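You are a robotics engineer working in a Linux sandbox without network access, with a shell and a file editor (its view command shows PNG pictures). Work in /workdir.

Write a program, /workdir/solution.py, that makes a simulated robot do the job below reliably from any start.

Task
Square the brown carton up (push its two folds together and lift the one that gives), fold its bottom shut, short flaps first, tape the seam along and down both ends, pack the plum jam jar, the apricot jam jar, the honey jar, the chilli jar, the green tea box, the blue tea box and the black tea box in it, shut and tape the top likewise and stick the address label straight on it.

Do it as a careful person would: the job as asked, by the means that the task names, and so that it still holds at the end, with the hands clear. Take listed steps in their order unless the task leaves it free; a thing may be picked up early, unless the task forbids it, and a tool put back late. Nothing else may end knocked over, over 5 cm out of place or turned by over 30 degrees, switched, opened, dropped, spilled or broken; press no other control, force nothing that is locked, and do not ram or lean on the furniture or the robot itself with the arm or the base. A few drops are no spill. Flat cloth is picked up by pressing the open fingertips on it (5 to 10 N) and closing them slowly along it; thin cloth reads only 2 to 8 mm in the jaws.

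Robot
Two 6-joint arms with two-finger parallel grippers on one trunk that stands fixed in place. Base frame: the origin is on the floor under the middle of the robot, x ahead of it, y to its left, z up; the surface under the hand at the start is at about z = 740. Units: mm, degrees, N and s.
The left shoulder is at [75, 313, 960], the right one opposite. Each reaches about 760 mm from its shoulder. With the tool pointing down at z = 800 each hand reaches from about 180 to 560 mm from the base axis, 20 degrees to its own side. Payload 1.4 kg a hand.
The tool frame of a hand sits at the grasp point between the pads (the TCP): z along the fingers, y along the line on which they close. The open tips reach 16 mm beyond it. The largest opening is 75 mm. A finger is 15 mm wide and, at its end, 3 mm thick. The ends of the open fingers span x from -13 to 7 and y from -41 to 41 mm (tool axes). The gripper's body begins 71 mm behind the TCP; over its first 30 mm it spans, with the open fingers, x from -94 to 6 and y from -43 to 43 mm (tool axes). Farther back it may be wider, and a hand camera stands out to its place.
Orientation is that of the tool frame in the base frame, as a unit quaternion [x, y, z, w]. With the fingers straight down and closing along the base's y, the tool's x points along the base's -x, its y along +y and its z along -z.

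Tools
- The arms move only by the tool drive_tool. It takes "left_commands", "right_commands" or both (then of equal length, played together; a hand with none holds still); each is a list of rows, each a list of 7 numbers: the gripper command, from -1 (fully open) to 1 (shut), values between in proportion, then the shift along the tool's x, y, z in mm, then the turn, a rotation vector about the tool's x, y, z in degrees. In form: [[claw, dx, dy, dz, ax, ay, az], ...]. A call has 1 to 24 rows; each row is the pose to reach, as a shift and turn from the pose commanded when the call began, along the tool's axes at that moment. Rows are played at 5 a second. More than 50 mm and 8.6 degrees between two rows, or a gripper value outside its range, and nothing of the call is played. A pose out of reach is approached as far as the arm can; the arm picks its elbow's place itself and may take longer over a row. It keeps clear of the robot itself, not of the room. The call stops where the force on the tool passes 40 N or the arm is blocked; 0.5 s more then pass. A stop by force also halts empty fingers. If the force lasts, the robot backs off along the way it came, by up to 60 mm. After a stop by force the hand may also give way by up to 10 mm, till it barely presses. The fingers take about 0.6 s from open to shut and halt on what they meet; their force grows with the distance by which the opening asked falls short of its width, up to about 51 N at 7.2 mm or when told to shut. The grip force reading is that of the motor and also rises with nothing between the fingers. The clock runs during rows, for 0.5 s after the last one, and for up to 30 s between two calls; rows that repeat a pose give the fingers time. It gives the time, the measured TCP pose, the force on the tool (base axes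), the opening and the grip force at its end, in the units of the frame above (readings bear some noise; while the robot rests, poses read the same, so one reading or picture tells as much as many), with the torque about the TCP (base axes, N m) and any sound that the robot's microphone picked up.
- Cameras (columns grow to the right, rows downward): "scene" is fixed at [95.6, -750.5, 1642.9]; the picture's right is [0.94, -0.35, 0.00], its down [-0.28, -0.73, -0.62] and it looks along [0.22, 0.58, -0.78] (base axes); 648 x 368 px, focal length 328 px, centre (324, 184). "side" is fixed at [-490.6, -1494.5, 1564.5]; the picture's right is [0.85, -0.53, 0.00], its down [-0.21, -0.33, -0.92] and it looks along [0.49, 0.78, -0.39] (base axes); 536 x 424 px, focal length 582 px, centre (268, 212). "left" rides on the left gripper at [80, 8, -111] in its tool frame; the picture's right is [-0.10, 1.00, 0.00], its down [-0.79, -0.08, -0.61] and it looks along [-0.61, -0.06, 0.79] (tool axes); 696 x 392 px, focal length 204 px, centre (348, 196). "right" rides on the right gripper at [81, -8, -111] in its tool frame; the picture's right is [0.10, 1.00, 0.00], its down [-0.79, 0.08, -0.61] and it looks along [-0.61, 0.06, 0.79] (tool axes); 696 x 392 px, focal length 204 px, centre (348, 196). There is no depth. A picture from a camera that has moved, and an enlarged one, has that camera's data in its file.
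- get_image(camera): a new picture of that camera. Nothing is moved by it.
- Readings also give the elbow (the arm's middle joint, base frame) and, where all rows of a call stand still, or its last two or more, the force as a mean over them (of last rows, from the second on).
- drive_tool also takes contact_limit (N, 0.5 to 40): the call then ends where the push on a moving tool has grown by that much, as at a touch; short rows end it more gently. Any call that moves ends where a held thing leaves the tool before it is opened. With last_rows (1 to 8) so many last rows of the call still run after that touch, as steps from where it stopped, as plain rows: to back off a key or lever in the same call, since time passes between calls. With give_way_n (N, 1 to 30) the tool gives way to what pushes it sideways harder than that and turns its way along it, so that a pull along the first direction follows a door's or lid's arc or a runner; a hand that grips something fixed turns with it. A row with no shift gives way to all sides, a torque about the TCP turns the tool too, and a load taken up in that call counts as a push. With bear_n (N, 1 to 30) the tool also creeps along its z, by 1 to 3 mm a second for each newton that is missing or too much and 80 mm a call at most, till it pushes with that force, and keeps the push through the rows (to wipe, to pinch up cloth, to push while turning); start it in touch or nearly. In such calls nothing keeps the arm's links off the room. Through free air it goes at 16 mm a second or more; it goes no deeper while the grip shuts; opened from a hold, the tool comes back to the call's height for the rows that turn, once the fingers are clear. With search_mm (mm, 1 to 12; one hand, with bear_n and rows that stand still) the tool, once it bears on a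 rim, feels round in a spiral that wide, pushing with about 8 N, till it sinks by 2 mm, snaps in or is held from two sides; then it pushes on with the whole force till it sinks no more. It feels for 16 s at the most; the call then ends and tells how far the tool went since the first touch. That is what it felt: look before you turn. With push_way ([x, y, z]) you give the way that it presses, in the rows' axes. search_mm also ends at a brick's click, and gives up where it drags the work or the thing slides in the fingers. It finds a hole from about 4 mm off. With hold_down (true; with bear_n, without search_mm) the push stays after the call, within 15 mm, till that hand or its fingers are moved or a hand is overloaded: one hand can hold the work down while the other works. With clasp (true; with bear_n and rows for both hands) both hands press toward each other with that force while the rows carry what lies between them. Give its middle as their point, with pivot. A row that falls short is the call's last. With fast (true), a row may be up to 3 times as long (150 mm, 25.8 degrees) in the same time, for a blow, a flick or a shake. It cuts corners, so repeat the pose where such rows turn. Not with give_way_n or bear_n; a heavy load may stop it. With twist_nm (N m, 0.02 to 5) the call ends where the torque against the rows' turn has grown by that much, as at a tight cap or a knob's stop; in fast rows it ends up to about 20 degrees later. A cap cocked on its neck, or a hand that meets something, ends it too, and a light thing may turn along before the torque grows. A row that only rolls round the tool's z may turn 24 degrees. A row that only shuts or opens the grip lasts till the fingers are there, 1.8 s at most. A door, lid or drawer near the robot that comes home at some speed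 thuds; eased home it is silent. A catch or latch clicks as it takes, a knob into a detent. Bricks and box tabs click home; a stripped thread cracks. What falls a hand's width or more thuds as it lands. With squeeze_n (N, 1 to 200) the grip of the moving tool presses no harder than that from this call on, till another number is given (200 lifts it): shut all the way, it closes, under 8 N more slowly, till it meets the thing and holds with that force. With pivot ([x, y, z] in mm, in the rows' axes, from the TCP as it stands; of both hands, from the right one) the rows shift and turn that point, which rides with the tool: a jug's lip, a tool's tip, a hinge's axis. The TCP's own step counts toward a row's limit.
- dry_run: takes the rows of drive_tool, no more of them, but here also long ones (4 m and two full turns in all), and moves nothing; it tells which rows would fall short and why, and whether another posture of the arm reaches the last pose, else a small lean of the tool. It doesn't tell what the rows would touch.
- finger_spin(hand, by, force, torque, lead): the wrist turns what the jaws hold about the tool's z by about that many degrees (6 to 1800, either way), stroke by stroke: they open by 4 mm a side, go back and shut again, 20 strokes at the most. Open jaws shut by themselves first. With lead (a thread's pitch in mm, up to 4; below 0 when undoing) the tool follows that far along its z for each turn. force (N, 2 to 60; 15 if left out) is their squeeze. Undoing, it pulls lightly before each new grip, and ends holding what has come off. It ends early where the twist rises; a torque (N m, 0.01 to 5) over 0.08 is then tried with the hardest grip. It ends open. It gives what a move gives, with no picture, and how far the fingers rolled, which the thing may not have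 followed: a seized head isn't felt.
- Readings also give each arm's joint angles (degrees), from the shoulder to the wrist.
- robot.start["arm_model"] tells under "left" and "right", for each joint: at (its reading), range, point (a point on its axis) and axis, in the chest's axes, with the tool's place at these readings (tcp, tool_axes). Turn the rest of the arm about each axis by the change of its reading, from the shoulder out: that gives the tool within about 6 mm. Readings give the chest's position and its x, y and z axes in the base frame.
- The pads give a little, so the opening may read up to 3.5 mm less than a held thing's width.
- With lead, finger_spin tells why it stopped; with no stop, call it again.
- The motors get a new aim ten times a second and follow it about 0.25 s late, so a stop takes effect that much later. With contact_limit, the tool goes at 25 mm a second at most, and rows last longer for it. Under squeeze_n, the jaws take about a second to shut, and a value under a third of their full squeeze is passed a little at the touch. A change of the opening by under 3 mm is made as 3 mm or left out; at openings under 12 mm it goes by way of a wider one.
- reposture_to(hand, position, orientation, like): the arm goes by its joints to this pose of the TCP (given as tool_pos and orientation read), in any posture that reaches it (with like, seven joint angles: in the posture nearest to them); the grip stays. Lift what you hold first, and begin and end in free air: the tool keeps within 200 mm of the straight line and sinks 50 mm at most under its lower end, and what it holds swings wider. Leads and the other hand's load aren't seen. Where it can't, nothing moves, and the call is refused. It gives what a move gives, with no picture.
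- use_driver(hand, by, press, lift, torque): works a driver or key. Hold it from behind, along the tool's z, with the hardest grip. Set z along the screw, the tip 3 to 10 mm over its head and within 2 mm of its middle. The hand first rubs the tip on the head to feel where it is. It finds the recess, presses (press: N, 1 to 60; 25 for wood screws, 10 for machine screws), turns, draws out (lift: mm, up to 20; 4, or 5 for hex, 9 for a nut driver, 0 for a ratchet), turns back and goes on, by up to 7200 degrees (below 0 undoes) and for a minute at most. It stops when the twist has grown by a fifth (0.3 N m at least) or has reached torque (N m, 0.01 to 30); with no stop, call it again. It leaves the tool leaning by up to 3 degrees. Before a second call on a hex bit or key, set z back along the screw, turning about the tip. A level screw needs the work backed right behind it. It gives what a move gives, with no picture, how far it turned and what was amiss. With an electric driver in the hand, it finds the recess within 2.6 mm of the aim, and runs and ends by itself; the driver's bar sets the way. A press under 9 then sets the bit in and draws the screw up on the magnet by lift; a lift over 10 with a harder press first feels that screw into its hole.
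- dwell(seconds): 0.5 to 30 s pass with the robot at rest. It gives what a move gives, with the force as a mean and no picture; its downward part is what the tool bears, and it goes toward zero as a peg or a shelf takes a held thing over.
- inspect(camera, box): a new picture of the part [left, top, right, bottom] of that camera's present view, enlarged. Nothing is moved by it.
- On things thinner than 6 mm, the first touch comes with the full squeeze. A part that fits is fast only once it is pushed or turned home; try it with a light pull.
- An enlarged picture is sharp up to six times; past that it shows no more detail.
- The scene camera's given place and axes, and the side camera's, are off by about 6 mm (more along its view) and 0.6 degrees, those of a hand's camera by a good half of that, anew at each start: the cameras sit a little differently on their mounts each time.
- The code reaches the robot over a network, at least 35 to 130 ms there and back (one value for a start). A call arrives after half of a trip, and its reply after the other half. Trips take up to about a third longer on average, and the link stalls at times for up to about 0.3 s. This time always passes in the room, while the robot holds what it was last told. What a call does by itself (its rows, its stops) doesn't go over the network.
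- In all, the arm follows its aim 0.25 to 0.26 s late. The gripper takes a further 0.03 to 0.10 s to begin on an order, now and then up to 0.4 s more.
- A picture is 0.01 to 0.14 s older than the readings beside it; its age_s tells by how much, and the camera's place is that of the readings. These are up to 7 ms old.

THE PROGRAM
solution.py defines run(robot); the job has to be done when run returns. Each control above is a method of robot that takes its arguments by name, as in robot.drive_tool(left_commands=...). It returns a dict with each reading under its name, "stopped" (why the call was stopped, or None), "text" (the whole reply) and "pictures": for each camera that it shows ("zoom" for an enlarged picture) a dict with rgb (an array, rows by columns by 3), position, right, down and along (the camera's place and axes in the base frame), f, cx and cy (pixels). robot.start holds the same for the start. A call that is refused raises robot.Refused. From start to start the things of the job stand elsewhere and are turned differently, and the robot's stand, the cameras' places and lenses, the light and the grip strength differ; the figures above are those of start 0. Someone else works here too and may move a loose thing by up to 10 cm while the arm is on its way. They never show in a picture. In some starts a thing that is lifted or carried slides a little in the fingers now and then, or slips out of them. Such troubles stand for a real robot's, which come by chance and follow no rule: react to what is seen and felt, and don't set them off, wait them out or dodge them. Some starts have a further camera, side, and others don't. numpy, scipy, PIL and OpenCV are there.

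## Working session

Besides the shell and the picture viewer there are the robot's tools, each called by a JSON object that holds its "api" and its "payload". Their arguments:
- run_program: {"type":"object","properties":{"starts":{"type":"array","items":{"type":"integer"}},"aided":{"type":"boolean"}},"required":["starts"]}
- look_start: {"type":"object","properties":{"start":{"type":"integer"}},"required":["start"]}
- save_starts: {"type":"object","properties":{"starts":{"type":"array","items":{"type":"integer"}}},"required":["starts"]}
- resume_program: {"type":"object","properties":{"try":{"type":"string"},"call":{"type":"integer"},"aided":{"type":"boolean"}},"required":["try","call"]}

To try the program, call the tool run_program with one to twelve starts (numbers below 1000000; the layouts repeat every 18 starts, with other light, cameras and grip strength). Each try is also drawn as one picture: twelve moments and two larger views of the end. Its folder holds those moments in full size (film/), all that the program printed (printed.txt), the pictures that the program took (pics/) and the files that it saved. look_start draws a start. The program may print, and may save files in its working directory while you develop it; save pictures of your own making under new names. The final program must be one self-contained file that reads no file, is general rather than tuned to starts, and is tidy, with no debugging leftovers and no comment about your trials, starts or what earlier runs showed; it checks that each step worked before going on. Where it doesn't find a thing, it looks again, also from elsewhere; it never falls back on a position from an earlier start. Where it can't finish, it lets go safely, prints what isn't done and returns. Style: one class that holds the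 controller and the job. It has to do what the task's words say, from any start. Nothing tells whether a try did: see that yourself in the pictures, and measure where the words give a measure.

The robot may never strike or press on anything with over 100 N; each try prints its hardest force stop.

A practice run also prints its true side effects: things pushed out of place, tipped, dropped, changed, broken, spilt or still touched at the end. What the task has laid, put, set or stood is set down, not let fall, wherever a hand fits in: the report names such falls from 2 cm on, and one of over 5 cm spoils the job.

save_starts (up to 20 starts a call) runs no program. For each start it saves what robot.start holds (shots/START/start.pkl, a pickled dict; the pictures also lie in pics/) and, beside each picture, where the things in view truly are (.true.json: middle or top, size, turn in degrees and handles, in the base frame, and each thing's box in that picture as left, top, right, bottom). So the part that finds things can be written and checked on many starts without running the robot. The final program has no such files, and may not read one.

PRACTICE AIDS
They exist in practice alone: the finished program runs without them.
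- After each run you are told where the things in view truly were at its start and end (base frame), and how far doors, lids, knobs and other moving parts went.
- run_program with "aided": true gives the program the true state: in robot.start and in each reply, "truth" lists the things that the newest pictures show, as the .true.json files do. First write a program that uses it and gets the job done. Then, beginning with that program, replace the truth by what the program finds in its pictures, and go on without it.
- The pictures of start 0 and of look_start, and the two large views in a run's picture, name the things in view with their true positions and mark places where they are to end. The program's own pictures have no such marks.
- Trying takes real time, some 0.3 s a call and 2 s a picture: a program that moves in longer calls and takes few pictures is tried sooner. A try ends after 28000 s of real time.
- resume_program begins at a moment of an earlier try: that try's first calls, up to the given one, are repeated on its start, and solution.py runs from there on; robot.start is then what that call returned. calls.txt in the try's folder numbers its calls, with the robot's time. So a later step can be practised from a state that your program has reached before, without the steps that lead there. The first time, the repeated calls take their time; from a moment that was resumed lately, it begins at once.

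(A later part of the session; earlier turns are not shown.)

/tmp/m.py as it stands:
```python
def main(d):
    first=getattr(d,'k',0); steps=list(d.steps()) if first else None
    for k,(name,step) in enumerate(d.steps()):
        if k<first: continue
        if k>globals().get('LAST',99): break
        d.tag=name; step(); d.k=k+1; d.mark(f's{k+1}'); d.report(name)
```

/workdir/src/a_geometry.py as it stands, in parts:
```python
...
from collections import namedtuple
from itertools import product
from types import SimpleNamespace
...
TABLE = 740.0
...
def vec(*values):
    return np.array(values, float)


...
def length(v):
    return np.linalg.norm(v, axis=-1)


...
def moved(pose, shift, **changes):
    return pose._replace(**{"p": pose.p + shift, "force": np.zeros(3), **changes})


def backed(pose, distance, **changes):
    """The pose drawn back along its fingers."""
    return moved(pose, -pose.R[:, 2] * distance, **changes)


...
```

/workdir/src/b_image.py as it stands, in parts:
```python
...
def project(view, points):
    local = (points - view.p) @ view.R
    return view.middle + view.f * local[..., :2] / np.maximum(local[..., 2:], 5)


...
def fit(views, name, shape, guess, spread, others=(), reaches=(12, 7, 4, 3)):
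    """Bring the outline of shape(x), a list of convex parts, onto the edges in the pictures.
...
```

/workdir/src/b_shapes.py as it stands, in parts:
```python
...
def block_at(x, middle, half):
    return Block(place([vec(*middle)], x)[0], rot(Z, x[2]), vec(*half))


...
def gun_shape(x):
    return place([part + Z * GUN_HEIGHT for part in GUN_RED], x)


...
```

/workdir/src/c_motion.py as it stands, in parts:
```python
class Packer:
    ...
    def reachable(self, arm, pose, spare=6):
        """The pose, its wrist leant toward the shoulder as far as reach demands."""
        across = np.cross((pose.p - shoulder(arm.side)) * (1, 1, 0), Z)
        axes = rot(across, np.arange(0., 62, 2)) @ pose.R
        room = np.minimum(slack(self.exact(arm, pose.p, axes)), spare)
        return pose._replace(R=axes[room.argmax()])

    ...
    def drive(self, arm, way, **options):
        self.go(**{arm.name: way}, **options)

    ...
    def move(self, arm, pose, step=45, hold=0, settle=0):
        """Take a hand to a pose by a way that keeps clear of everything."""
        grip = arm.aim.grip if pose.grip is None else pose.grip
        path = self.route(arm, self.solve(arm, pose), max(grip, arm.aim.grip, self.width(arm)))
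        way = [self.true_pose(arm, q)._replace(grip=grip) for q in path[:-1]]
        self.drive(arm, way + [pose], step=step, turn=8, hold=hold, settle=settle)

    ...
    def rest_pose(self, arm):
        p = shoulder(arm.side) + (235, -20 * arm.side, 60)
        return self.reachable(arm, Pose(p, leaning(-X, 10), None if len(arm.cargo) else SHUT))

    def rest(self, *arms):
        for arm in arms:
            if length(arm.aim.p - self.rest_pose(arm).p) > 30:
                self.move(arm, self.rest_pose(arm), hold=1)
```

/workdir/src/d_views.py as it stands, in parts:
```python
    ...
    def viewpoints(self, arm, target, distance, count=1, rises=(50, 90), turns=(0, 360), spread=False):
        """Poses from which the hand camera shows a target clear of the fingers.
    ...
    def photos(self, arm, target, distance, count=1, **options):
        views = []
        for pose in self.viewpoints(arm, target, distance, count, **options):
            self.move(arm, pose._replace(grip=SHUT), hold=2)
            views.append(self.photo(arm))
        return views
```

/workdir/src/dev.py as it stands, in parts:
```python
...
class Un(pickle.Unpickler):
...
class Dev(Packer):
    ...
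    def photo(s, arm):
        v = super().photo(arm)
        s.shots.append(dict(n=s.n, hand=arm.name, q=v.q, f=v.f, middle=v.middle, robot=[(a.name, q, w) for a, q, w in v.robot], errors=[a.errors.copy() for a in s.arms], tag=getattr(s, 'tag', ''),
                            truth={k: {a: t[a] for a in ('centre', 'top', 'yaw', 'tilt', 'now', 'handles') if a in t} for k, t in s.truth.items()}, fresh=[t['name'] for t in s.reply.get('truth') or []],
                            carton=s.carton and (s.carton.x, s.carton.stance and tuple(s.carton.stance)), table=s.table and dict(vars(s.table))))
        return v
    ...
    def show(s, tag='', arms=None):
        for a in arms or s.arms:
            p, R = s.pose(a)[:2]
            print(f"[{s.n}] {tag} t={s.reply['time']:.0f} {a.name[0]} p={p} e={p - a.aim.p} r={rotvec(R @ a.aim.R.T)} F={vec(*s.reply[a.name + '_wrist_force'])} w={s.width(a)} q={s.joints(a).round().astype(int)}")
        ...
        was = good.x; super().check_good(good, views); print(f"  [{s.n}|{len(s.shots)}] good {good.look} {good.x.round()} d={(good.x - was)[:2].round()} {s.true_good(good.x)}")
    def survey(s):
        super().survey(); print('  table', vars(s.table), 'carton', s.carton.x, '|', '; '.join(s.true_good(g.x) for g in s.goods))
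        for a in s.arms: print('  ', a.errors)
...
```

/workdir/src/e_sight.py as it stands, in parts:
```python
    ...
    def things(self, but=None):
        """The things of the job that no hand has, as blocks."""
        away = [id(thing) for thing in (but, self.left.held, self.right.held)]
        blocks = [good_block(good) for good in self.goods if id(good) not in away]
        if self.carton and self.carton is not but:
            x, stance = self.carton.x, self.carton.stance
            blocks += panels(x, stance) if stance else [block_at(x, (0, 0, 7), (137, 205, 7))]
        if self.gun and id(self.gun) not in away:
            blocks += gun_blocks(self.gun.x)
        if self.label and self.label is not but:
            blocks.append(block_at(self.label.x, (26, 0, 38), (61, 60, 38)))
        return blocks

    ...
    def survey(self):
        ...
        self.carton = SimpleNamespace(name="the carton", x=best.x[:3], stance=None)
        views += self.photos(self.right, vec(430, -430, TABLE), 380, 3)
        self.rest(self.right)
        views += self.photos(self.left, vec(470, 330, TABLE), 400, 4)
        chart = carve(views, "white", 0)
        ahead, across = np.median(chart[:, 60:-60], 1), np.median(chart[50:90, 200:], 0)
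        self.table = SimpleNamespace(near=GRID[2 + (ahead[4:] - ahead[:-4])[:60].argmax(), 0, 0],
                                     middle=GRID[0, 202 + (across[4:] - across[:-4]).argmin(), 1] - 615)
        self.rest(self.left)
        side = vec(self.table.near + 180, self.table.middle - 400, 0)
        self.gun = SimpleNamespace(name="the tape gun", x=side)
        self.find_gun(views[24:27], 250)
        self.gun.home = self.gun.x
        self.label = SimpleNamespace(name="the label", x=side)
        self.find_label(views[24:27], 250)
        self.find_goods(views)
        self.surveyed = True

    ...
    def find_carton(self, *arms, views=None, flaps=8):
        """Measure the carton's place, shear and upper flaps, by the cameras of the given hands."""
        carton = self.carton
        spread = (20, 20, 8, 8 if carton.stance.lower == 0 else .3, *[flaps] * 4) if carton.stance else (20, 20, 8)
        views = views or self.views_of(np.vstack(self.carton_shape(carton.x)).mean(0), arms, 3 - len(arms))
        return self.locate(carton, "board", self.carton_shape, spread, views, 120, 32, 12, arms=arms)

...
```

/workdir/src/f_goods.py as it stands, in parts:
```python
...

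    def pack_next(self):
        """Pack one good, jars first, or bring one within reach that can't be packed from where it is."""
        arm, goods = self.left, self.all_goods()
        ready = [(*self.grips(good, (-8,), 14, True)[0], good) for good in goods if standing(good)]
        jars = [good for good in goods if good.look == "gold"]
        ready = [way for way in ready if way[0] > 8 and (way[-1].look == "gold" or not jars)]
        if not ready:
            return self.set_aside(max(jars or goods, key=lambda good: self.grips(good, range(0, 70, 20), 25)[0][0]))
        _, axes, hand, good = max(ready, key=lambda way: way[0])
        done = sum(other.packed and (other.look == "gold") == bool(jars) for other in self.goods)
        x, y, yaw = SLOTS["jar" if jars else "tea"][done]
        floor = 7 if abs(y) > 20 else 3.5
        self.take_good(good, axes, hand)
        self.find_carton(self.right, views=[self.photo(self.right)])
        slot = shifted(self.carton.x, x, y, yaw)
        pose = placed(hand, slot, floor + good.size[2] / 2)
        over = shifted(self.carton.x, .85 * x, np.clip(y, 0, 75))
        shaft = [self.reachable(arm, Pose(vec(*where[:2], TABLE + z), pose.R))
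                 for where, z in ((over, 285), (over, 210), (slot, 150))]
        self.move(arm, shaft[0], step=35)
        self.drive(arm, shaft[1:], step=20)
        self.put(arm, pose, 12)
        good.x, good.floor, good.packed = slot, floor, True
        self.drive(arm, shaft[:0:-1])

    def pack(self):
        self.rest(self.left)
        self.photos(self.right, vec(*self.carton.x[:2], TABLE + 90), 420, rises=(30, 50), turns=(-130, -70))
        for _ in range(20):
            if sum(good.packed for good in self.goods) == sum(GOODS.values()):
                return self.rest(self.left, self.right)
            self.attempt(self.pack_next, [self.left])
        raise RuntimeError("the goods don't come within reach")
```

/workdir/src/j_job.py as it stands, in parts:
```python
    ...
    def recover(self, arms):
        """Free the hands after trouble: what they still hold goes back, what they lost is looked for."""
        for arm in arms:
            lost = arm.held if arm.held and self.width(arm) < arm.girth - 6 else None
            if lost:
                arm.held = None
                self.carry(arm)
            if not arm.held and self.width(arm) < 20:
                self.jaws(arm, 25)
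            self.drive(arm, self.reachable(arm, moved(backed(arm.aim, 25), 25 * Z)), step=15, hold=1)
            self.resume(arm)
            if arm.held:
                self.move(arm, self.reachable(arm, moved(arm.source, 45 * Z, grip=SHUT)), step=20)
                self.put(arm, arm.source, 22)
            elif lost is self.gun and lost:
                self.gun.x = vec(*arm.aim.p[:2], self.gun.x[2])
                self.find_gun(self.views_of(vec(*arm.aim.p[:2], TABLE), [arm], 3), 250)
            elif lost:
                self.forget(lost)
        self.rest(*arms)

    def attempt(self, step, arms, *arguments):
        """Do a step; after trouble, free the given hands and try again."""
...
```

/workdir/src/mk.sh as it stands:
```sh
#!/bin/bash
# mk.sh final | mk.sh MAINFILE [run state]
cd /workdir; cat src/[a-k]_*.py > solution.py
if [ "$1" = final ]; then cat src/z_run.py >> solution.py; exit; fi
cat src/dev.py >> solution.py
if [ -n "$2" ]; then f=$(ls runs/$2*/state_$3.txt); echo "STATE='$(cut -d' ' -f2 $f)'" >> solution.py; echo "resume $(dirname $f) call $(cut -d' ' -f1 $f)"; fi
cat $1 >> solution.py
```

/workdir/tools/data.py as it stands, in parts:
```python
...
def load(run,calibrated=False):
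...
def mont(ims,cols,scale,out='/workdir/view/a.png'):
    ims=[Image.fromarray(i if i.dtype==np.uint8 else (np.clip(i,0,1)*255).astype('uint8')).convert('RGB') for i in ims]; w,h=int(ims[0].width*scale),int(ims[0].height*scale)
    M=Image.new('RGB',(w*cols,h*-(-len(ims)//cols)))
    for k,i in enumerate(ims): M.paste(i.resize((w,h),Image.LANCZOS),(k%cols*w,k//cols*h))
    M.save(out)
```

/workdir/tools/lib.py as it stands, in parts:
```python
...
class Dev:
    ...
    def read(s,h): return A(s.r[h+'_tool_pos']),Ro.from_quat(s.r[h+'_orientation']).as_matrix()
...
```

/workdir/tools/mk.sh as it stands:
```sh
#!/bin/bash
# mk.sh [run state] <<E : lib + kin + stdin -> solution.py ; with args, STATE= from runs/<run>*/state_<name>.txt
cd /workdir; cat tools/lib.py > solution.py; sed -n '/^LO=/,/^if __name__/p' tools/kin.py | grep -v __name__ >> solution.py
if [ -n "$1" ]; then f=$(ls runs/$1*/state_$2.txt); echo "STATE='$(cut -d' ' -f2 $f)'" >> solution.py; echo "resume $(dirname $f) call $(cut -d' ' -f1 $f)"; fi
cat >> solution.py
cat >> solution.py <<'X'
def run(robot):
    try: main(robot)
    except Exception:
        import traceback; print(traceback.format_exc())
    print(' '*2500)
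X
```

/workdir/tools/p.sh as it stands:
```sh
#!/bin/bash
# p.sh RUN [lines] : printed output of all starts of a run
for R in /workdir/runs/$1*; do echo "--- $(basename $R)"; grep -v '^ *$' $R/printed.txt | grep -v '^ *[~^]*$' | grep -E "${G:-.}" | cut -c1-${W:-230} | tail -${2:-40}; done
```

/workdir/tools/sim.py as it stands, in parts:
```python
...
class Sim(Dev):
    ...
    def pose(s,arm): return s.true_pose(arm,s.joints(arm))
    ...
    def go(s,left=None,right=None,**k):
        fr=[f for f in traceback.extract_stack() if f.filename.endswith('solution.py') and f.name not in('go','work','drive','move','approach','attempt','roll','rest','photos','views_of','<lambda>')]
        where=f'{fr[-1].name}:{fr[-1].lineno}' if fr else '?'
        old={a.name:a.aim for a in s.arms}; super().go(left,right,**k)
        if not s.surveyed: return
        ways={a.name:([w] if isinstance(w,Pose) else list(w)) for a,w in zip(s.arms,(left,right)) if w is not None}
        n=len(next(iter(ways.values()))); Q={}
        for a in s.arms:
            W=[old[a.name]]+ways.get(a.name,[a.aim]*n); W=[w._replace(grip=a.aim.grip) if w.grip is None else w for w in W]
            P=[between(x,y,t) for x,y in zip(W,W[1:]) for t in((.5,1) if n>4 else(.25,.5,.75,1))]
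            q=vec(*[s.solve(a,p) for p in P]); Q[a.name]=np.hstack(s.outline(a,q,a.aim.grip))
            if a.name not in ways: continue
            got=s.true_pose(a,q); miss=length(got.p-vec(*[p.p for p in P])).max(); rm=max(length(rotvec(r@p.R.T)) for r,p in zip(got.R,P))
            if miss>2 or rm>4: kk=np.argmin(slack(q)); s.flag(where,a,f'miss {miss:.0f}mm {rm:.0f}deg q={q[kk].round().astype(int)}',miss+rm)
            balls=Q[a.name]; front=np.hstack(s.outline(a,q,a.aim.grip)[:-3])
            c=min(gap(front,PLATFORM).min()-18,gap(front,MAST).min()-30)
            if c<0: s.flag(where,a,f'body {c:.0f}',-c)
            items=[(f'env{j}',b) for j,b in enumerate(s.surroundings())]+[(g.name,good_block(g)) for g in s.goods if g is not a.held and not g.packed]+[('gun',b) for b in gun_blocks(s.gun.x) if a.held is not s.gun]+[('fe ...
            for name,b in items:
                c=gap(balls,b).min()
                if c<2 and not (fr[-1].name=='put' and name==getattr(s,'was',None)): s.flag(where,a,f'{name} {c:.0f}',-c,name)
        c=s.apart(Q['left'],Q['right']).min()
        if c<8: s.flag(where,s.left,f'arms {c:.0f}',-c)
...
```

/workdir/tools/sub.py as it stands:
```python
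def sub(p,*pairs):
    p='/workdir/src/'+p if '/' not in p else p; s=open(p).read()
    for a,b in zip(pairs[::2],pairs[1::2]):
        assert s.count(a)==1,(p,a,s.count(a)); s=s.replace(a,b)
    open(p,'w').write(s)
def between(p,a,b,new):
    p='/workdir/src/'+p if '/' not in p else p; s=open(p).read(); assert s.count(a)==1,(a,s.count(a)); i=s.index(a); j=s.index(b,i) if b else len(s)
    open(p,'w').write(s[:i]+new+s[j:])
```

```bash
cd /workdir; cp /tmp/m.py tools/m.py; grep -v '^ *$' runs/065_start51/printed.txt | cut -c1-170 | sed -n '7,28p'
cat > tools/ov.py <<'E'
from data import *
def draw(v,parts,color=(0,255,0),img=None,hid=True):
    img=np.ascontiguousarray(v.rgb.copy()) if img is None else img
    if hid: img[v.hidden>0]=(img[v.hidden>0]*.6+vec(0,0,100)).astype(np.uint8)
    for part in parts:
        if ((part-v.p)@v.R[:,2]).min()>5: cv2.polylines(img,[cv2.convexHull((project(v,part)*16).astype(np.int32))],True,color,1,cv2.LINE_AA,4)
    return img
def state(run,name):
    return Un(io.BytesIO(bytes.fromhex(open(f'/workdir/runs/{run}/state_{name}.txt').read().split()[1]))).load()
E
cat > /tmp/a.py <<'E'
import sys; sys.path.insert(0,'/workdir/tools')
from ov import *
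d,V=load('065_start38',True); print(len(V))
ims=[]
for k in (34,35,37,58,59,61):
    v=V[k]; g=v.s['truth']['red tape gun']; x=vec(*g['handles'][0][:2],g['yaw']); print(k,x,g['tilt'])
    r=fit([v],'red',gun_shape,x,(15,15,10)); print(r.x,r.support,r.seen,r.errors)
    ims.append(draw(v,gun_shape(x)))
mont(ims,3,.8)
E
python3 /tmp/a.py
```

```text
  [83|34] tape gun [ 381 -332    1] d=[ 2 -2  1] s=0.90 true [383.0, -329.0, 769.0] 0.0
  [97|35] tape gun [ 365 -416   41] d=[5 4 1] s=0.77 true [365.0, -418.0, 769.0] 40.0
  [100|36] good black [639.  81. 145.] d=[3. 1.] black e=[-5. -2.] z=774 yaw e=3
  [116|37] good black [522. 442. 139.] d=[2. 2.] black e=[-5. -0.] z=774 yaw e=2
  [121|39] carton [453 -19   0] d=[-3 -1  0] s=0.86 true [463. -15. 747.] yaw 0 wall 2 bb0 fb0 lb0 rb0 bt0 ft0 lt0 rt0
Trying again: the carton doesn't open.
  [141|40] tape gun [ 363 -423   40] d=[-2 -7 -1] s=0.76 true [366.0, -425.0, 769.0] 39.0
  [156|41] tape gun [ 358 -420   36] d=[-2  0 -4] s=0.67 true [359.0, -420.0, 769.0] 36.0
  [162|43] carton [457 -18  -2] d=[ 5  1 -2] s=0.86 true [468. -14. 747.] yaw -2 wall 2 bb0 fb0 lb0 rb0 bt0 ft0 lt0 rt0
  [183|45] carton [474 -71  -1   3   1  -1  -1   0] d=[ 18 -16   1] s=0.95 true [480. -68. 828.] yaw -1 wall 94 bb0 fb1 lb0 rb0 bt0 ft0 lt0 rt0
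== squaring the carton up: n=183 t=386 shots=45
  [198|47] carton [413 -56  14  -6  -3  -1   2   0] d=[-2 -1  4] s=0.84 true [420. -53. 876.] yaw 14 wall 85 bb0 fb1 lb0 rb0 bt0 ft0 lt0 rt0
== standing it bottom up: n=198 t=418 shots=47
  [213|49] carton [405 -58  17   0  67  74   5  -6] d=[-8 -2  3] s=0.73 true [417. -52. 876.] yaw 17 wall 88 bb-1 fb-1 lb76 rb72 bt0 ft0 lt0 rt0
  [254|51] carton [413 -45  58  -1  90  89  88  93] d=[-12  20   4] s=0.85 true [422. -44. 876.] yaw 58 wall 88 bb90 fb90 lb90 rb90 bt0 ft0 lt0 rt0
== folding the bottom: n=254 t=563 shots=51
  [256|52] tape gun [ 365 -427   39] d=[ 7 -7  3] s=0.77 true [366.0, -428.0, 769.0] 39.0
  ## 282 heard: snap
  [302|54] carton [417 -46  57  -1  88  90  81  93] d=[ 4 -1 -1] s=0.78 true [422. -44. 876.] yaw 58 wall 88 bb90 fb90 lb90 rb90 bt0 ft2 lt0 rt0
== taping the bottom: n=302 t=675 shots=54
  [316|56] carton [453 -49  90   0   0  -1   4  -3] d=[5 1 0] s=0.84 true [459. -48. 864.] yaw 50 wall 88 bb90 fb90 lb90 rb90 bt0 ft1 lt0 rt0
  [331|58] carton [386 -49  92   0  -2   2  -3  -1] d=[-29   1   2] s=0.74 true [391. -47. 792.] yaw -90 wall 88 bb90 fb90 lb90 rb90 bt0 ft1 lt0 rt0
64
34 [ 388. -334.  -90.] 47
[ 389.7 -338.8  -88. ] 0.38613861386138615 [96.] [0.2 0.8 0.3]
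35 [ 388. -334.  -90.] 47
[ 385.3 -337.2  -95.7] 0.38461538461538464 [73.] [0.7 1.5 0.6]
37 [ 388. -334.  -90.] 47
[ 380.7 -321.8  -92.5] 0.3283582089552239 [62.] [1.2 1.6 0.8]
58 [ 388. -334.  -90.] 47
[ 390.  -334.   -88.3] 0.26666666666666666 [100.] [0.4 0.6 0.6]
59 [ 388. -334.  -90.] 47
[ 379.9 -334.   -94.3] 0.5 [53.] [1.6 0.8 0.8]
61 [ 388. -334.  -90.] 47
[ 384.5 -339.2  -88. ] 0.6025641025641025 [73.] [0.5 0.8 0.7]
```

View /workdir/view/a.png

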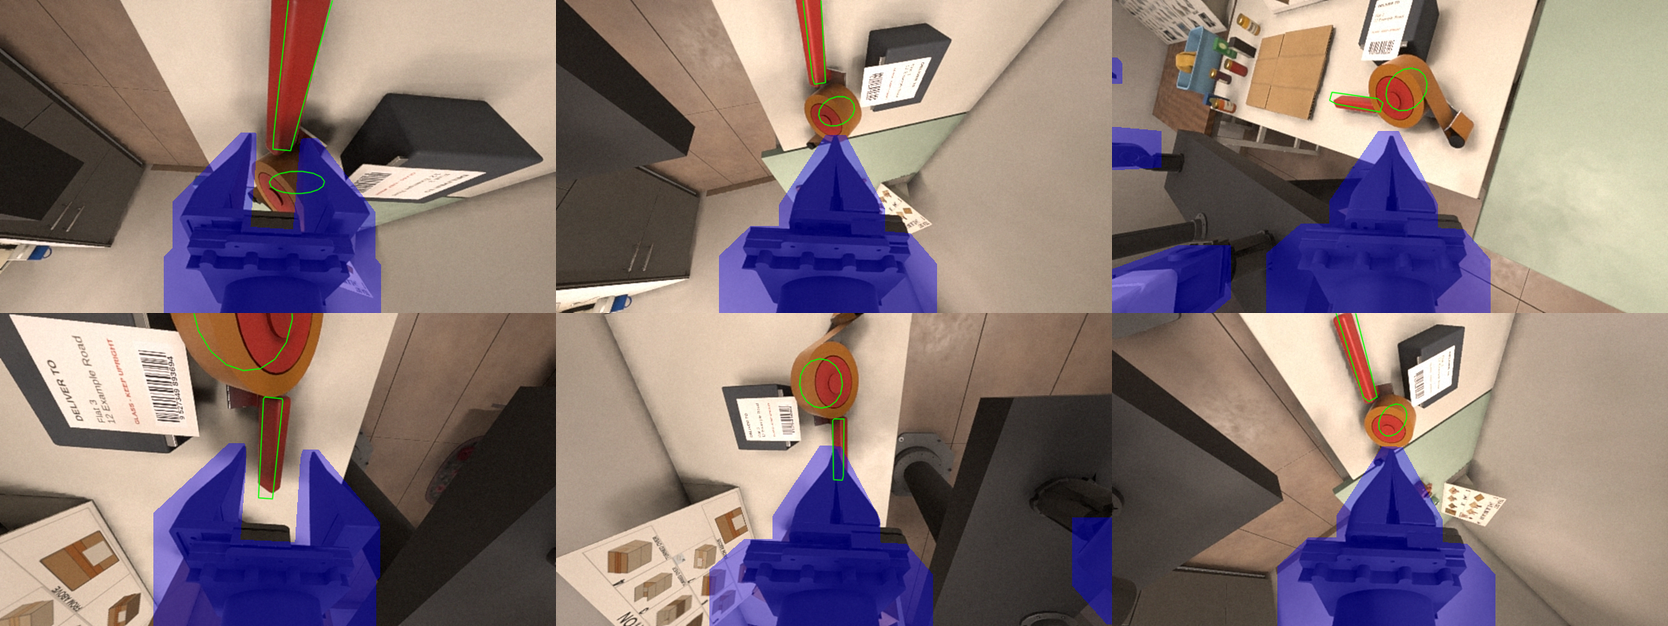

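```bash
cd /workdir; python3 - <<'E'
import sys; sys.path.insert(0,'/workdir/tools')
from sub import *
sub('e_sight.py','block_at(self.label.x, (26, 0, 38), (61, 60, 38))','block_at(self.label.x, (12, 0, 38), (75, 60, 38))')
sub('/workdir/tools/sim.py','(26,0,38),(61,60,38)','(12,0,38),(75,60,38)')
sub('f_goods.py','''        self.find_carton(self.right, views=[self.photo(self.right)])
        slot''','''        self.stay(self.right, post)
        self.find_carton(self.right, views=[self.photo(self.right)])
        self.stay(self.right, post)
        slot''','def pack_next(self):','def pack_next(self, post):',
'''        self.rest(self.left)
        self.photos(self.right, vec(*self.carton.x[:2], TABLE + 90), 420, rises=(30, 50), turns=(-130, -70))
''','''        self.rest(self.left)
        post = self.viewpoints(self.right, vec(*self.carton.x[:2], TABLE + 90), 420, rises=(30, 50), turns=(-130, -70))[0]
        self.stay(self.right, post)
''','self.attempt(self.pack_next, [self.left])','self.attempt(self.pack_next, [self.left], post)')
between('c_motion.py','    def rest(self, *arms)',None,'''    def stay(self, arm, pose):
        """Take a hand to a pose unless it is there."""
        if length(arm.aim.p - pose.p) > 30:
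            self.move(arm, pose, hold=2)

    def rest(self, *arms):
        for arm in arms:
            self.stay(arm, self.rest_pose(arm))
''')
sub('j_job.py','''            self.drive(arm, self.reachable(arm, moved(backed(arm.aim, 25), 25 * Z)), step=15, hold=1)
''','''            with suppress(RuntimeError):
                self.drive(arm, self.reachable(arm, moved(backed(arm.aim, 25), 25 * Z)), step=15, hold=1)
''')
sub('a_geometry.py','from itertools import product','from contextlib import suppress\nfrom itertools import product')
sub('dev.py','    def survey(s):','''    def recover(s, arms):
        s.show('trouble'); super().recover(arms)
    def survey(s):''')
E
src/mk.sh tools/m.py 065_start51 s7
```

```text
resume runs/065_start51 call 347
```

```bash
cd /workdir; src/mk.sh tools/m.py; timeout 550 python3 tools/sim.py 2 3 | sed 's/crease_short_flaps:[0-9]* r miss[^;]*; //g; s/fold_bottom:[0-9]* l miss 3mm 5deg.*//' | grep -v ': $'
```

```text
layout 2 {'near': 265, 'middle': 0} C [462.6  35.    0. ] G [ 383. -279.    0.] L [ 513. -405.    0.]
   gun [ 383. -279.    0.] -> [ 380. -360. -100.]
   aside black tea box [541. 305.  89.] -> [460. 560. 330.]
   aside chilli jar [461. 327. 172.] -> [480. 380.  80.]
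   aside honey jar [637. 310. -25.] -> [540. 300.  80.]
   aside green tea box [ 546.  477. -180.] -> [500. 480. 100.]
   gun [ 380. -360. -100.] -> [ 383. -279.    0.]
 13 taking the label t=1185 cpu=0: take_label:1673 r feeder -11
 total 1231 calls 445
layout 3 {'near': 265, 'middle': -45} C [463.1 -19.4  21. ] G [ 399. -276.  -10.] L [ 502. -470.    8.]
   gun [ 399. -276.  -10.] -> [ 380. -340. -110.]
   aside honey jar [ 648.   29. -112.] -> [500. 380. 120.]
   aside black tea box [600. 419. -43.] -> [520. 420. 270.]
   aside green tea box [702. 288. 160.] -> [540. 300. 100.]
   gun [ 380. -340. -110.] -> [ 399. -276.  -10.]
 13 taking the label t=1182 cpu=0: take_label:1673 r feeder -11
 total 1229 calls 437
```

{"api": "run_program", "payload": {"starts": [51,38,39], "aided": true}}

```text
start 51: the program ran to its end; ended at 1062 s after 509 calls; force stops 0; side effects: parcel back top is still touched; parcel front top is still touched; blue tea box was let fall 4 cm into its place; picture: runs/066_start51/film.png
truly, at the start (base frame, mm): plum jam jar middle [343.0, 237.0, 771.0], turned -158.0 degrees; brown carton inside top [418.0, 70.0, 828.0], turned -90.0 degrees; apricot jam jar middle [340.0, 377.0, 771.0], turned 73.0 degrees; honey jar middle [478.0, 342.0, 771.0], turned -95.0 degrees; chilli jar middle [429.0, 412.0, 771.0], turned 163.0 degrees; green tea box middle [541.0, 331.0, 774.0], turned 80.0 degrees; blue tea box middle [631.0, 294.0, 774.0], turned 121.0 degrees; black tea box middle [644.0, 83.0, 774.0], turned -38.0 degrees; address label middle [513.0, -455.0, 815.0], turned -90.0 degrees; red tape gun middle [477.0, -312.0, 769.0], turned 0.0 degrees; label feeder middle [539.0, -455.0, 777.0], turned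 -90.0 degrees; brown carton left bottom flap middle [373.0, 105.0, 749.0], turned to 0.0 degrees (shut 90.0, open 0.0); brown carton left wall middle [463.0, 105.0, 749.0], turned to 2.0 degrees (shut 90.0, open 0.0); brown carton right bottom flap middle [373.0, -135.0, 745.0], turned to -0.0 degrees (shut 90.0, open 0.0); brown carton front bottom flap middle [369.0, 70.0, 742.0], turned to 0.0 degrees (shut 90.0, open 0.0); brown carton back bottom flap middle [369.0, -100.0, 752.0], turned to 0.0 degrees (shut 90.0, open 0.0)
truly, at the end (base frame, mm): brown carton middle [356.0, -114.0, 792.0], turned 144.0 degrees; plum jam jar middle [422.0, -118.0, 778.0], turned -162.0 degrees; brown carton inside top [408.0, -44.0, 748.0], turned 144.0 degrees; apricot jam jar middle [481.0, -33.0, 778.0], turned -71.0 degrees; honey jar middle [386.0, 28.0, 778.0], turned 146.0 degrees; chilli jar middle [333.0, 19.0, 778.0], turned 0.0 degrees; green tea box middle [438.0, -3.0, 777.0], turned -126.0 degrees; blue tea box middle [359.0, -30.0, 773.0], turned 138.0 degrees; black tea box middle [382.0, -82.0, 777.0], turned 54.0 degrees; address label middle [513.0, -455.0, 815.0], turned -90.0 degrees; brown carton right top flap middle [344.0, 3.0, 839.0], turned to 90.0 degrees (shut 90.0, open 0.0); brown carton front top flap middle [382.0, -79.0, 843.0], turned to 90.3 degrees (shut 90.0, open 0.0); brown carton left top flap middle [470.0, -91.0, 839.0], turned to 90.0 degrees (shut 90.0, open 0.0); brown carton back top flap middle [432.0, -8.0, 843.0], turned to 89.4 degrees (shut 90.0, open 0.0); brown carton right wall middle [309.0, 29.0, 792.0], turned to 89.1 degrees (shut 90.0, open 0.0); brown carton left wall middle [505.0, -116.0, 792.0], turned to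 89.1 degrees (shut 90.0, open 0.0)
truly, parts that move: brown carton left bottom flap turns from 90 (shut) to 0 (open) degrees: 0 at the start, 0 to 124.5 on the way, 89.7 at the end; brown carton left wall turns from 90 (shut) to 0 (open) degrees: 2 at the start, 2 to 135 on the way, 89.1 at the end; brown carton right bottom flap turns from 90 (shut) to 0 (open) degrees: -0 at the start, -0 to 123.6 on the way, 89.7 at the end; brown carton front bottom flap turns from 90 (shut) to 0 (open) degrees: 0 at the start, -1.4 to 90.3 on the way, 90 at the end; brown carton back bottom flap turns from 90 (shut) to 0 (open) degrees: 0 at the start, -1.5 to 90.3 on the way, 90 at the end; brown carton right wall turns from 90 (shut) to 0 (open) degrees: 2 at the start, 2 to 135 on the way, 89.1 at the end; brown carton back wall turns from 90 (shut) to 0 (open) degrees: 178 at the start, 45 to 178 on the way, 90.8 at the end; brown carton back top flap turns from 90 (shut) to 0 (open) degrees: 0 at the start, -0.8 to 89.4 on the way, 89.4 at the end

start 38: the program ran to its end; ended at 542 s after 276 calls; force stops 1, the hardest at 40 N; side effects: none; picture: runs/066_start38/film.png
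truly, at the start (base frame, mm): brown carton middle [463.0, 120.0, 742.0], turned -90.0 degrees; plum jam jar middle [420.0, 466.0, 771.0], turned -136.0 degrees; brown carton inside top [418.0, 120.0, 828.0], turned -90.0 degrees; apricot jam jar middle [299.0, 348.0, 771.0], turned 68.0 degrees; honey jar middle [637.0, 310.0, 771.0], turned -25.0 degrees; chilli jar middle [461.0, 327.0, 771.0], turned 172.0 degrees; green tea box middle [546.0, 477.0, 774.0], turned -180.0 degrees; blue tea box middle [309.0, 432.0, 774.0], turned -3.0 degrees; black tea box middle [541.0, 305.0, 774.0], turned 89.0 degrees; address label middle [513.0, -405.0, 815.0], turned -90.0 degrees; brown carton back bottom flap middle [369.0, -50.0, 752.0], turned to 0.0 degrees (shut 90.0, open 0.0); brown carton front bottom flap middle [369.0, 120.0, 742.0], turned to 0.0 degrees (shut 90.0, open 0.0); brown carton left bottom flap middle [373.0, 155.0, 749.0], turned to 0.0 degrees (shut 90.0, open 0.0); brown carton right bottom flap middle [373.0, -85.0, 745.0], turned to -0.0 degrees (shut 90.0, open 0.0); brown carton back wall middle [463.0, -50.0, 752.0], turned to 178.0 degrees (shut 90.0, open 0.0); brown carton left wall middle [463.0, 155.0, 749.0], turned to 2.0 degrees (shut 90.0, open 0.0)
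truly, at the end (base frame, mm): brown carton middle [480.0, 32.0, 742.0], turned -89.0 degrees; plum jam jar middle [420.0, 466.0, 771.0], turned -136.0 degrees; brown carton inside top [435.0, 31.0, 828.0], turned -89.0 degrees; apricot jam jar middle [299.0, 348.0, 771.0], turned 68.0 degrees; honey jar middle [637.0, 310.0, 771.0], turned -25.0 degrees; chilli jar middle [484.0, 381.0, 771.0], turned 67.0 degrees; green tea box middle [546.0, 477.0, 774.0], turned -180.0 degrees; blue tea box middle [309.0, 432.0, 774.0], turned -3.0 degrees; black tea box middle [462.0, 552.0, 774.0], turned 147.0 degrees; address label middle [513.0, -405.0, 815.0], turned -90.0 degrees; red tape gun middle [364.0, -414.0, 769.0], turned -112.0 degrees; brown carton back bottom flap middle [390.0, -112.0, 838.0], turned to 0.0 degrees (shut 90.0, open 0.0); brown carton right bottom flap middle [395.0, -162.0, 788.0], turned to 0.0 degrees (shut 90.0, open 0.0); brown carton back wall middle [484.0, -110.0, 838.0], turned to 147.0 degrees (shut 90.0, open 0.0); brown carton right wall middle [485.0, -160.0, 788.0], turned to 33.0 degrees (shut 90.0, open 0.0); brown carton left bottom flap middle [389.0, 80.0, 792.0], turned to -0.0 degrees (shut 90.0, open 0.0)
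truly, parts that move: brown carton back bottom flap turns from 90 (shut) to 0 (open) degrees: 0 at the start, 0 to 0 on the way, 0 at the end; brown carton front bottom flap turns from 90 (shut) to 0 (open) degrees: 0 at the start, 0 to 0.1 on the way, 0.1 at the end; brown carton left bottom flap turns from 90 (shut) to 0 (open) degrees: 0 at the start, 0 to 0 on the way, -0 at the end; brown carton right bottom flap turns from 90 (shut) to 0 (open) degrees: -0 at the start, -0 to -0 on the way, 0 at the end; brown carton back wall turns from 90 (shut) to 0 (open) degrees: 178 at the start, 81 to 178 on the way, 147 at the end; brown carton left wall turns from 90 (shut) to 0 (open) degrees: 2 at the start, 2 to 99 on the way, 33 at the end; brown carton left top flap turns from 90 (shut) to 0 (open) degrees: 0 at the start, 0 to 0.7 on the way, 0.6 at the end; brown carton right wall turns from 90 (shut) to 0 (open) degrees: 2 at the start, 2 to 99 on the way, 33 at the end

start 39: the program ran to its end; ended at 245 s after 127 calls; force stops 0; side effects: none; picture: runs/066_start39/film.png
truly, at the start (base frame, mm): brown carton middle [433.0, 60.0, 742.0], turned -69.0 degrees; plum jam jar middle [577.0, 293.0, 771.0], turned -9.0 degrees; brown carton inside top [391.0, 44.0, 828.0], turned -69.0 degrees; apricot jam jar middle [368.0, 267.0, 771.0], turned -163.0 degrees; honey jar middle [648.0, 29.0, 771.0], turned -112.0 degrees; chilli jar middle [445.0, 300.0, 771.0], turned 47.0 degrees; green tea box middle [702.0, 288.0, 774.0], turned 160.0 degrees; blue tea box middle [409.0, 434.0, 774.0], turned -131.0 degrees; black tea box middle [600.0, 419.0, 774.0], turned -43.0 degrees; address label middle [502.0, -470.0, 815.0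], turned -82.0 degrees; brown carton front bottom flap middle [346.0, 26.0, 742.0], turned to 0.0 degrees (shut 90.0, open 0.0); brown carton left bottom flap middle [336.0, 60.0, 749.0], turned to 0.0 degrees (shut 90.0, open 0.0); brown carton back bottom flap middle [408.0, -132.0, 752.0], turned to 0.0 degrees (shut 90.0, open 0.0); brown carton left wall middle [420.0, 93.0, 749.0], turned to 2.0 degrees (shut 90.0, open 0.0); brown carton back wall middle [495.0, -98.0, 752.0], turned to 178.0 degrees (shut 90.0, open 0.0); brown carton left top flap middle [504.0, 126.0, 749.0], turned to 0.0 degrees (shut 90.0, open 0.0)
truly, at the end (base frame, mm): brown carton middle [433.0, 61.0, 742.0], turned -69.0 degrees; plum jam jar middle [577.0, 293.0, 771.0], turned -9.0 degrees; brown carton inside top [391.0, 45.0, 828.0], turned -69.0 degrees; apricot jam jar middle [368.0, 267.0, 771.0], turned -163.0 degrees; honey jar middle [648.0, 29.0, 771.0], turned -112.0 degrees; chilli jar middle [445.0, 300.0, 771.0], turned 47.0 degrees; green tea box middle [702.0, 288.0, 774.0], turned 160.0 degrees; blue tea box middle [409.0, 434.0, 774.0], turned -131.0 degrees; black tea box middle [600.0, 419.0, 774.0], turned -43.0 degrees; address label middle [502.0, -470.0, 815.0], turned -82.0 degrees; red tape gun middle [358.0, -418.0, 769.0], turned -102.0 degrees; brown carton back bottom flap middle [407.0, -131.0, 752.0], turned to 0.0 degrees (shut 90.0, open 0.0); label feeder middle [528.0, -467.0, 777.0], turned -82.0 degrees; brown carton left wall middle [420.0, 94.0, 749.0], turned to 2.0 degrees (shut 90.0, open 0.0); brown carton left bottom flap middle [336.0, 61.0, 749.0], turned to 0.0 degrees (shut 90.0, open 0.0); brown carton left top flap middle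 [504.0, 126.0, 749.0], turned to 0.0 degrees (shut 90.0, open 0.0)
truly, parts that move: brown carton front bottom flap turns from 90 (shut) to 0 (open) degrees: 0 at the start, 0 to 0 on the way, 0 at the end; brown carton left bottom flap turns from 90 (shut) to 0 (open) degrees: 0 at the start, 0 to 0 on the way, 0 at the end; brown carton back bottom flap turns from 90 (shut) to 0 (open) degrees: 0 at the start, 0 to 0 on the way, 0 at the end; brown carton left wall turns from 90 (shut) to 0 (open) degrees: 2 at the start, 2 to 2 on the way, 2 at the end; brown carton back wall turns from 90 (shut) to 0 (open) degrees: 178 at the start, 178 to 178 on the way, 178 at the end; brown carton left top flap turns from 90 (shut) to 0 (open) degrees: 0 at the start, 0 to 0 on the way, 0 at the end; brown carton back top flap turns from 90 (shut) to 0 (open) degrees: 0 at the start, 0 to 0 on the way, 0 at the end; brown carton front top flap turns from 90 (shut) to 0 (open) degrees: 0 at the start, 0 to 0 on the way, 0 at the end
```

```bash
cd /workdir; G='==|Trying|##|Error|FAIL|trouble|line' W=170 tools/p.sh 066
```

```text
--- 066_start38
  ## 238 stops so far: 1, the hardest at 40 N
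  ## 239 stops so far: 1, the hardest at 40 N
  ## 240 stops so far: 1, the hardest at 40 N
  ## 241 stops so far: 1, the hardest at 40 N
  ## 242 stops so far: 1, the hardest at 40 N
  ## 243 stops so far: 1, the hardest at 40 N
  ## 244 stops so far: 1, the hardest at 40 N
  ## 245 stops so far: 1, the hardest at 40 N
  ## 246 stops so far: 1, the hardest at 40 N
  ## 249 stops so far: 1, the hardest at 40 N
  ## 251 stops so far: 1, the hardest at 40 N
  ## 253 stops so far: 1, the hardest at 40 N
  ## 254 stops so far: 1, the hardest at 40 N
  ## 256 stops so far: 1, the hardest at 40 N
  ## 257 stops so far: 1, the hardest at 40 N
  ## 259 stops so far: 1, the hardest at 40 N
  ## 260 stops so far: 1, the hardest at 40 N
  ## 261 stops so far: 1, the hardest at 40 N
  ## 263 stops so far: 1, the hardest at 40 N
  ## 265 stops so far: 1, the hardest at 40 N
  ## 266 stops so far: 1, the hardest at 40 N
  ## 268 stops so far: 1, the hardest at 40 N
  ## 269 stops so far: 1, the hardest at 40 N
  ## 271 stops so far: 1, the hardest at 40 N
  ## 272 stops so far: 1, the hardest at 40 N
  ## 274 stops so far: 1, the hardest at 40 N
  ## 276 stops so far: 1, the hardest at 40 N
  File "solution.py", line 1832, in run
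  File "solution.py", line 1840, in main
  File "solution.py", line 1742, in <lambda>
  File "solution.py", line 1726, in attempt
  File "solution.py", line 1737, in open_carton
  File "solution.py", line 1353, in square_up
  File "solution.py", line 1104, in find_carton
  File "solution.py", line 1813, in locate
  File "solution.py", line 1080, in locate
    raise RuntimeError(f"{thing.name} is not to be seen")
RuntimeError: the carton is not to be seen
[276] FAIL t=542 l p=[ 294.1  320.3 1020.8] e=[-0.9  0.3  0.8] r=[-0.2  0.2  0. ] F=[ 1.6 -0.4  1.1] w=0.0 q=[ -6  -8 102  75  87  -4]
[276] FAIL t=542 r p=[ 293.2 -321.7 1021. ] e=[-1.8 -1.7  1. ] r=[-0.1  0.1  0.2] F=[1.2 0.  0.7] w=0.0 q=[ -6  -5 100  78  89  -6]
--- 066_start39
== finding the things: n=77 t=159 shots=33
Trying again: a good is not where it was.
[97] trouble t=199 l p=[639.9  28.6 838.8] e=[-1.6 -3.5  1.6] r=[ 0.  -0.2 -0.1] F=[-3.2  2.7  0. ] w=70.1 q=[ 29  65  49  22 109  20]
[97] trouble t=199 r p=[ 294.5 -320.4 1022.4] e=[-0.5 -0.4  2.4] r=[ 0.3 -0.3  0.4] F=[-0.1 -0.6 -0.9] w=0.0 q=[ -5  -8 102  76  90  -3]
Trying again: there is no way to move a good.
[111] trouble t=223 l p=[401.5 403.3 960.7] e=[ 0.9 -0.5 -0.6] r=[-0.1 -0.1  0.1] F=[1.9 0.1 0.3] w=0.0 q=[ -15    9  101   60   76 -101]
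[111] trouble t=223 r p=[ 294.9 -320.6 1017.1] e=[-0.1 -0.6 -2.9] r=[0.  0.5 0.1] F=[-0.3  0.   0. ] w=0.0 q=[ -5  -8 102  75  90  -3]
Trying again: there is no way to move a good.
[119] trouble t=235 l p=[ 295.   320.3 1019.7] e=[-0.   0.3 -0.3] r=[0.2 0.1 0.2] F=[1.9 0.4 0.3] w=0.0 q=[-5 -3 98 78 87 -4]
[119] trouble t=235 r p=[ 295.5 -319.6 1018. ] e=[ 0.5  0.4 -2. ] r=[-0.3  0.4 -0.2] F=[-1.2 -0.7  2. ] w=0.0 q=[ -5  -8 102  75  91  -2]
  File "solution.py", line 1832, in run
  File "solution.py", line 1840, in main
  File "solution.py", line 1742, in <lambda>
  File "solution.py", line 1726, in attempt
  File "solution.py", line 1736, in open_carton
  File "solution.py", line 1305, in make_room
  File "solution.py", line 1284, in set_aside
    raise RuntimeError("there is no way to move a good")
RuntimeError: there is no way to move a good
[127] FAIL t=245 l p=[ 294.1  319.8 1017.9] e=[-0.9 -0.2 -2.1] r=[0.3 0.4 0. ] F=[-0.4  0.6  1.3] w=0.0 q=[-5 -3 99 78 87 -4]
[127] FAIL t=245 r p=[ 296.7 -318.4 1018.6] e=[ 1.7  1.6 -1.4] r=[ 0.1  0.4 -0.3] F=[ 0.1 -1.2  0. ] w=0.0 q=[ -5  -7 102  75  90  -2]
--- 066_start51
== finding the things: n=78 t=162 shots=33
== squaring the carton up: n=139 t=301 shots=41
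== standing it bottom up: n=154 t=333 shots=43
== folding the bottom: n=210 t=478 shots=47
  ## 238 heard: snap
== taping the bottom: n=257 t=586 shots=50
== turning it upright: n=286 t=647 shots=54
== sliding it to the goods: n=302 t=674 shots=56
Trying again: the left hand has missed a good.
[409] trouble t=865 l p=[525.5 440.4 828.4] e=[ 6.1 -0.8 18.6] r=[-0.3 -2.2 -0.4] F=[4.5 1.8 0.7] w=0.0 q=[-11  65  40  73  96 -48]
[409] trouble t=865 r p=[ 314.3 -145.  1058.9] e=[3.8 4.2 2.3] r=[ 0.7 -1.   1. ] F=[-0.2  0.1 -0.7] w=0.0 q=[16 -1 93 69 60 -8]
== packing: n=469 t=966 shots=73
== sliding it back: n=485 t=988 shots=75
  ## 509 left hand out of reach, approached as far as the arm can: row 22 (row 22: the arm would meet the robot's body; short by 10.0 mm and 2.0 degrees)
  File "solution.py", line 1832, in run
  File "solution.py", line 1840, in main
  File "solution.py", line 1561, in fold_top
  File "solution.py", line 1510, in shut_far_flap
  File "solution.py", line 773, in work
  File "solution.py", line 767, in go
  File "solution.py", line 735, in send
    raise RuntimeError(reply["stopped"] or short[0])
RuntimeError: left hand out of reach, approached as far as the arm can: row 22 (row 22: the arm would meet the robot's body; short by 10.0 mm and 2.0 degrees)
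[509] FAIL t=1062 l p=[339.4   1.7 858.2] e=[0. 0. 0.] r=[0. 0. 0.] F=[-1.   3.  18.9] w=45.1 q=[ 52  11 129  -7 102  15]
[509] FAIL t=1062 r p=[ 416.8 -101.6  859.7] e=[-6.2 -0.2 -2. ] r=[-0.5  1.   0.8] F=[-0.8 -0.2 17.4] w=74.9 q=[ 28  29  95  39  81 -30]
```

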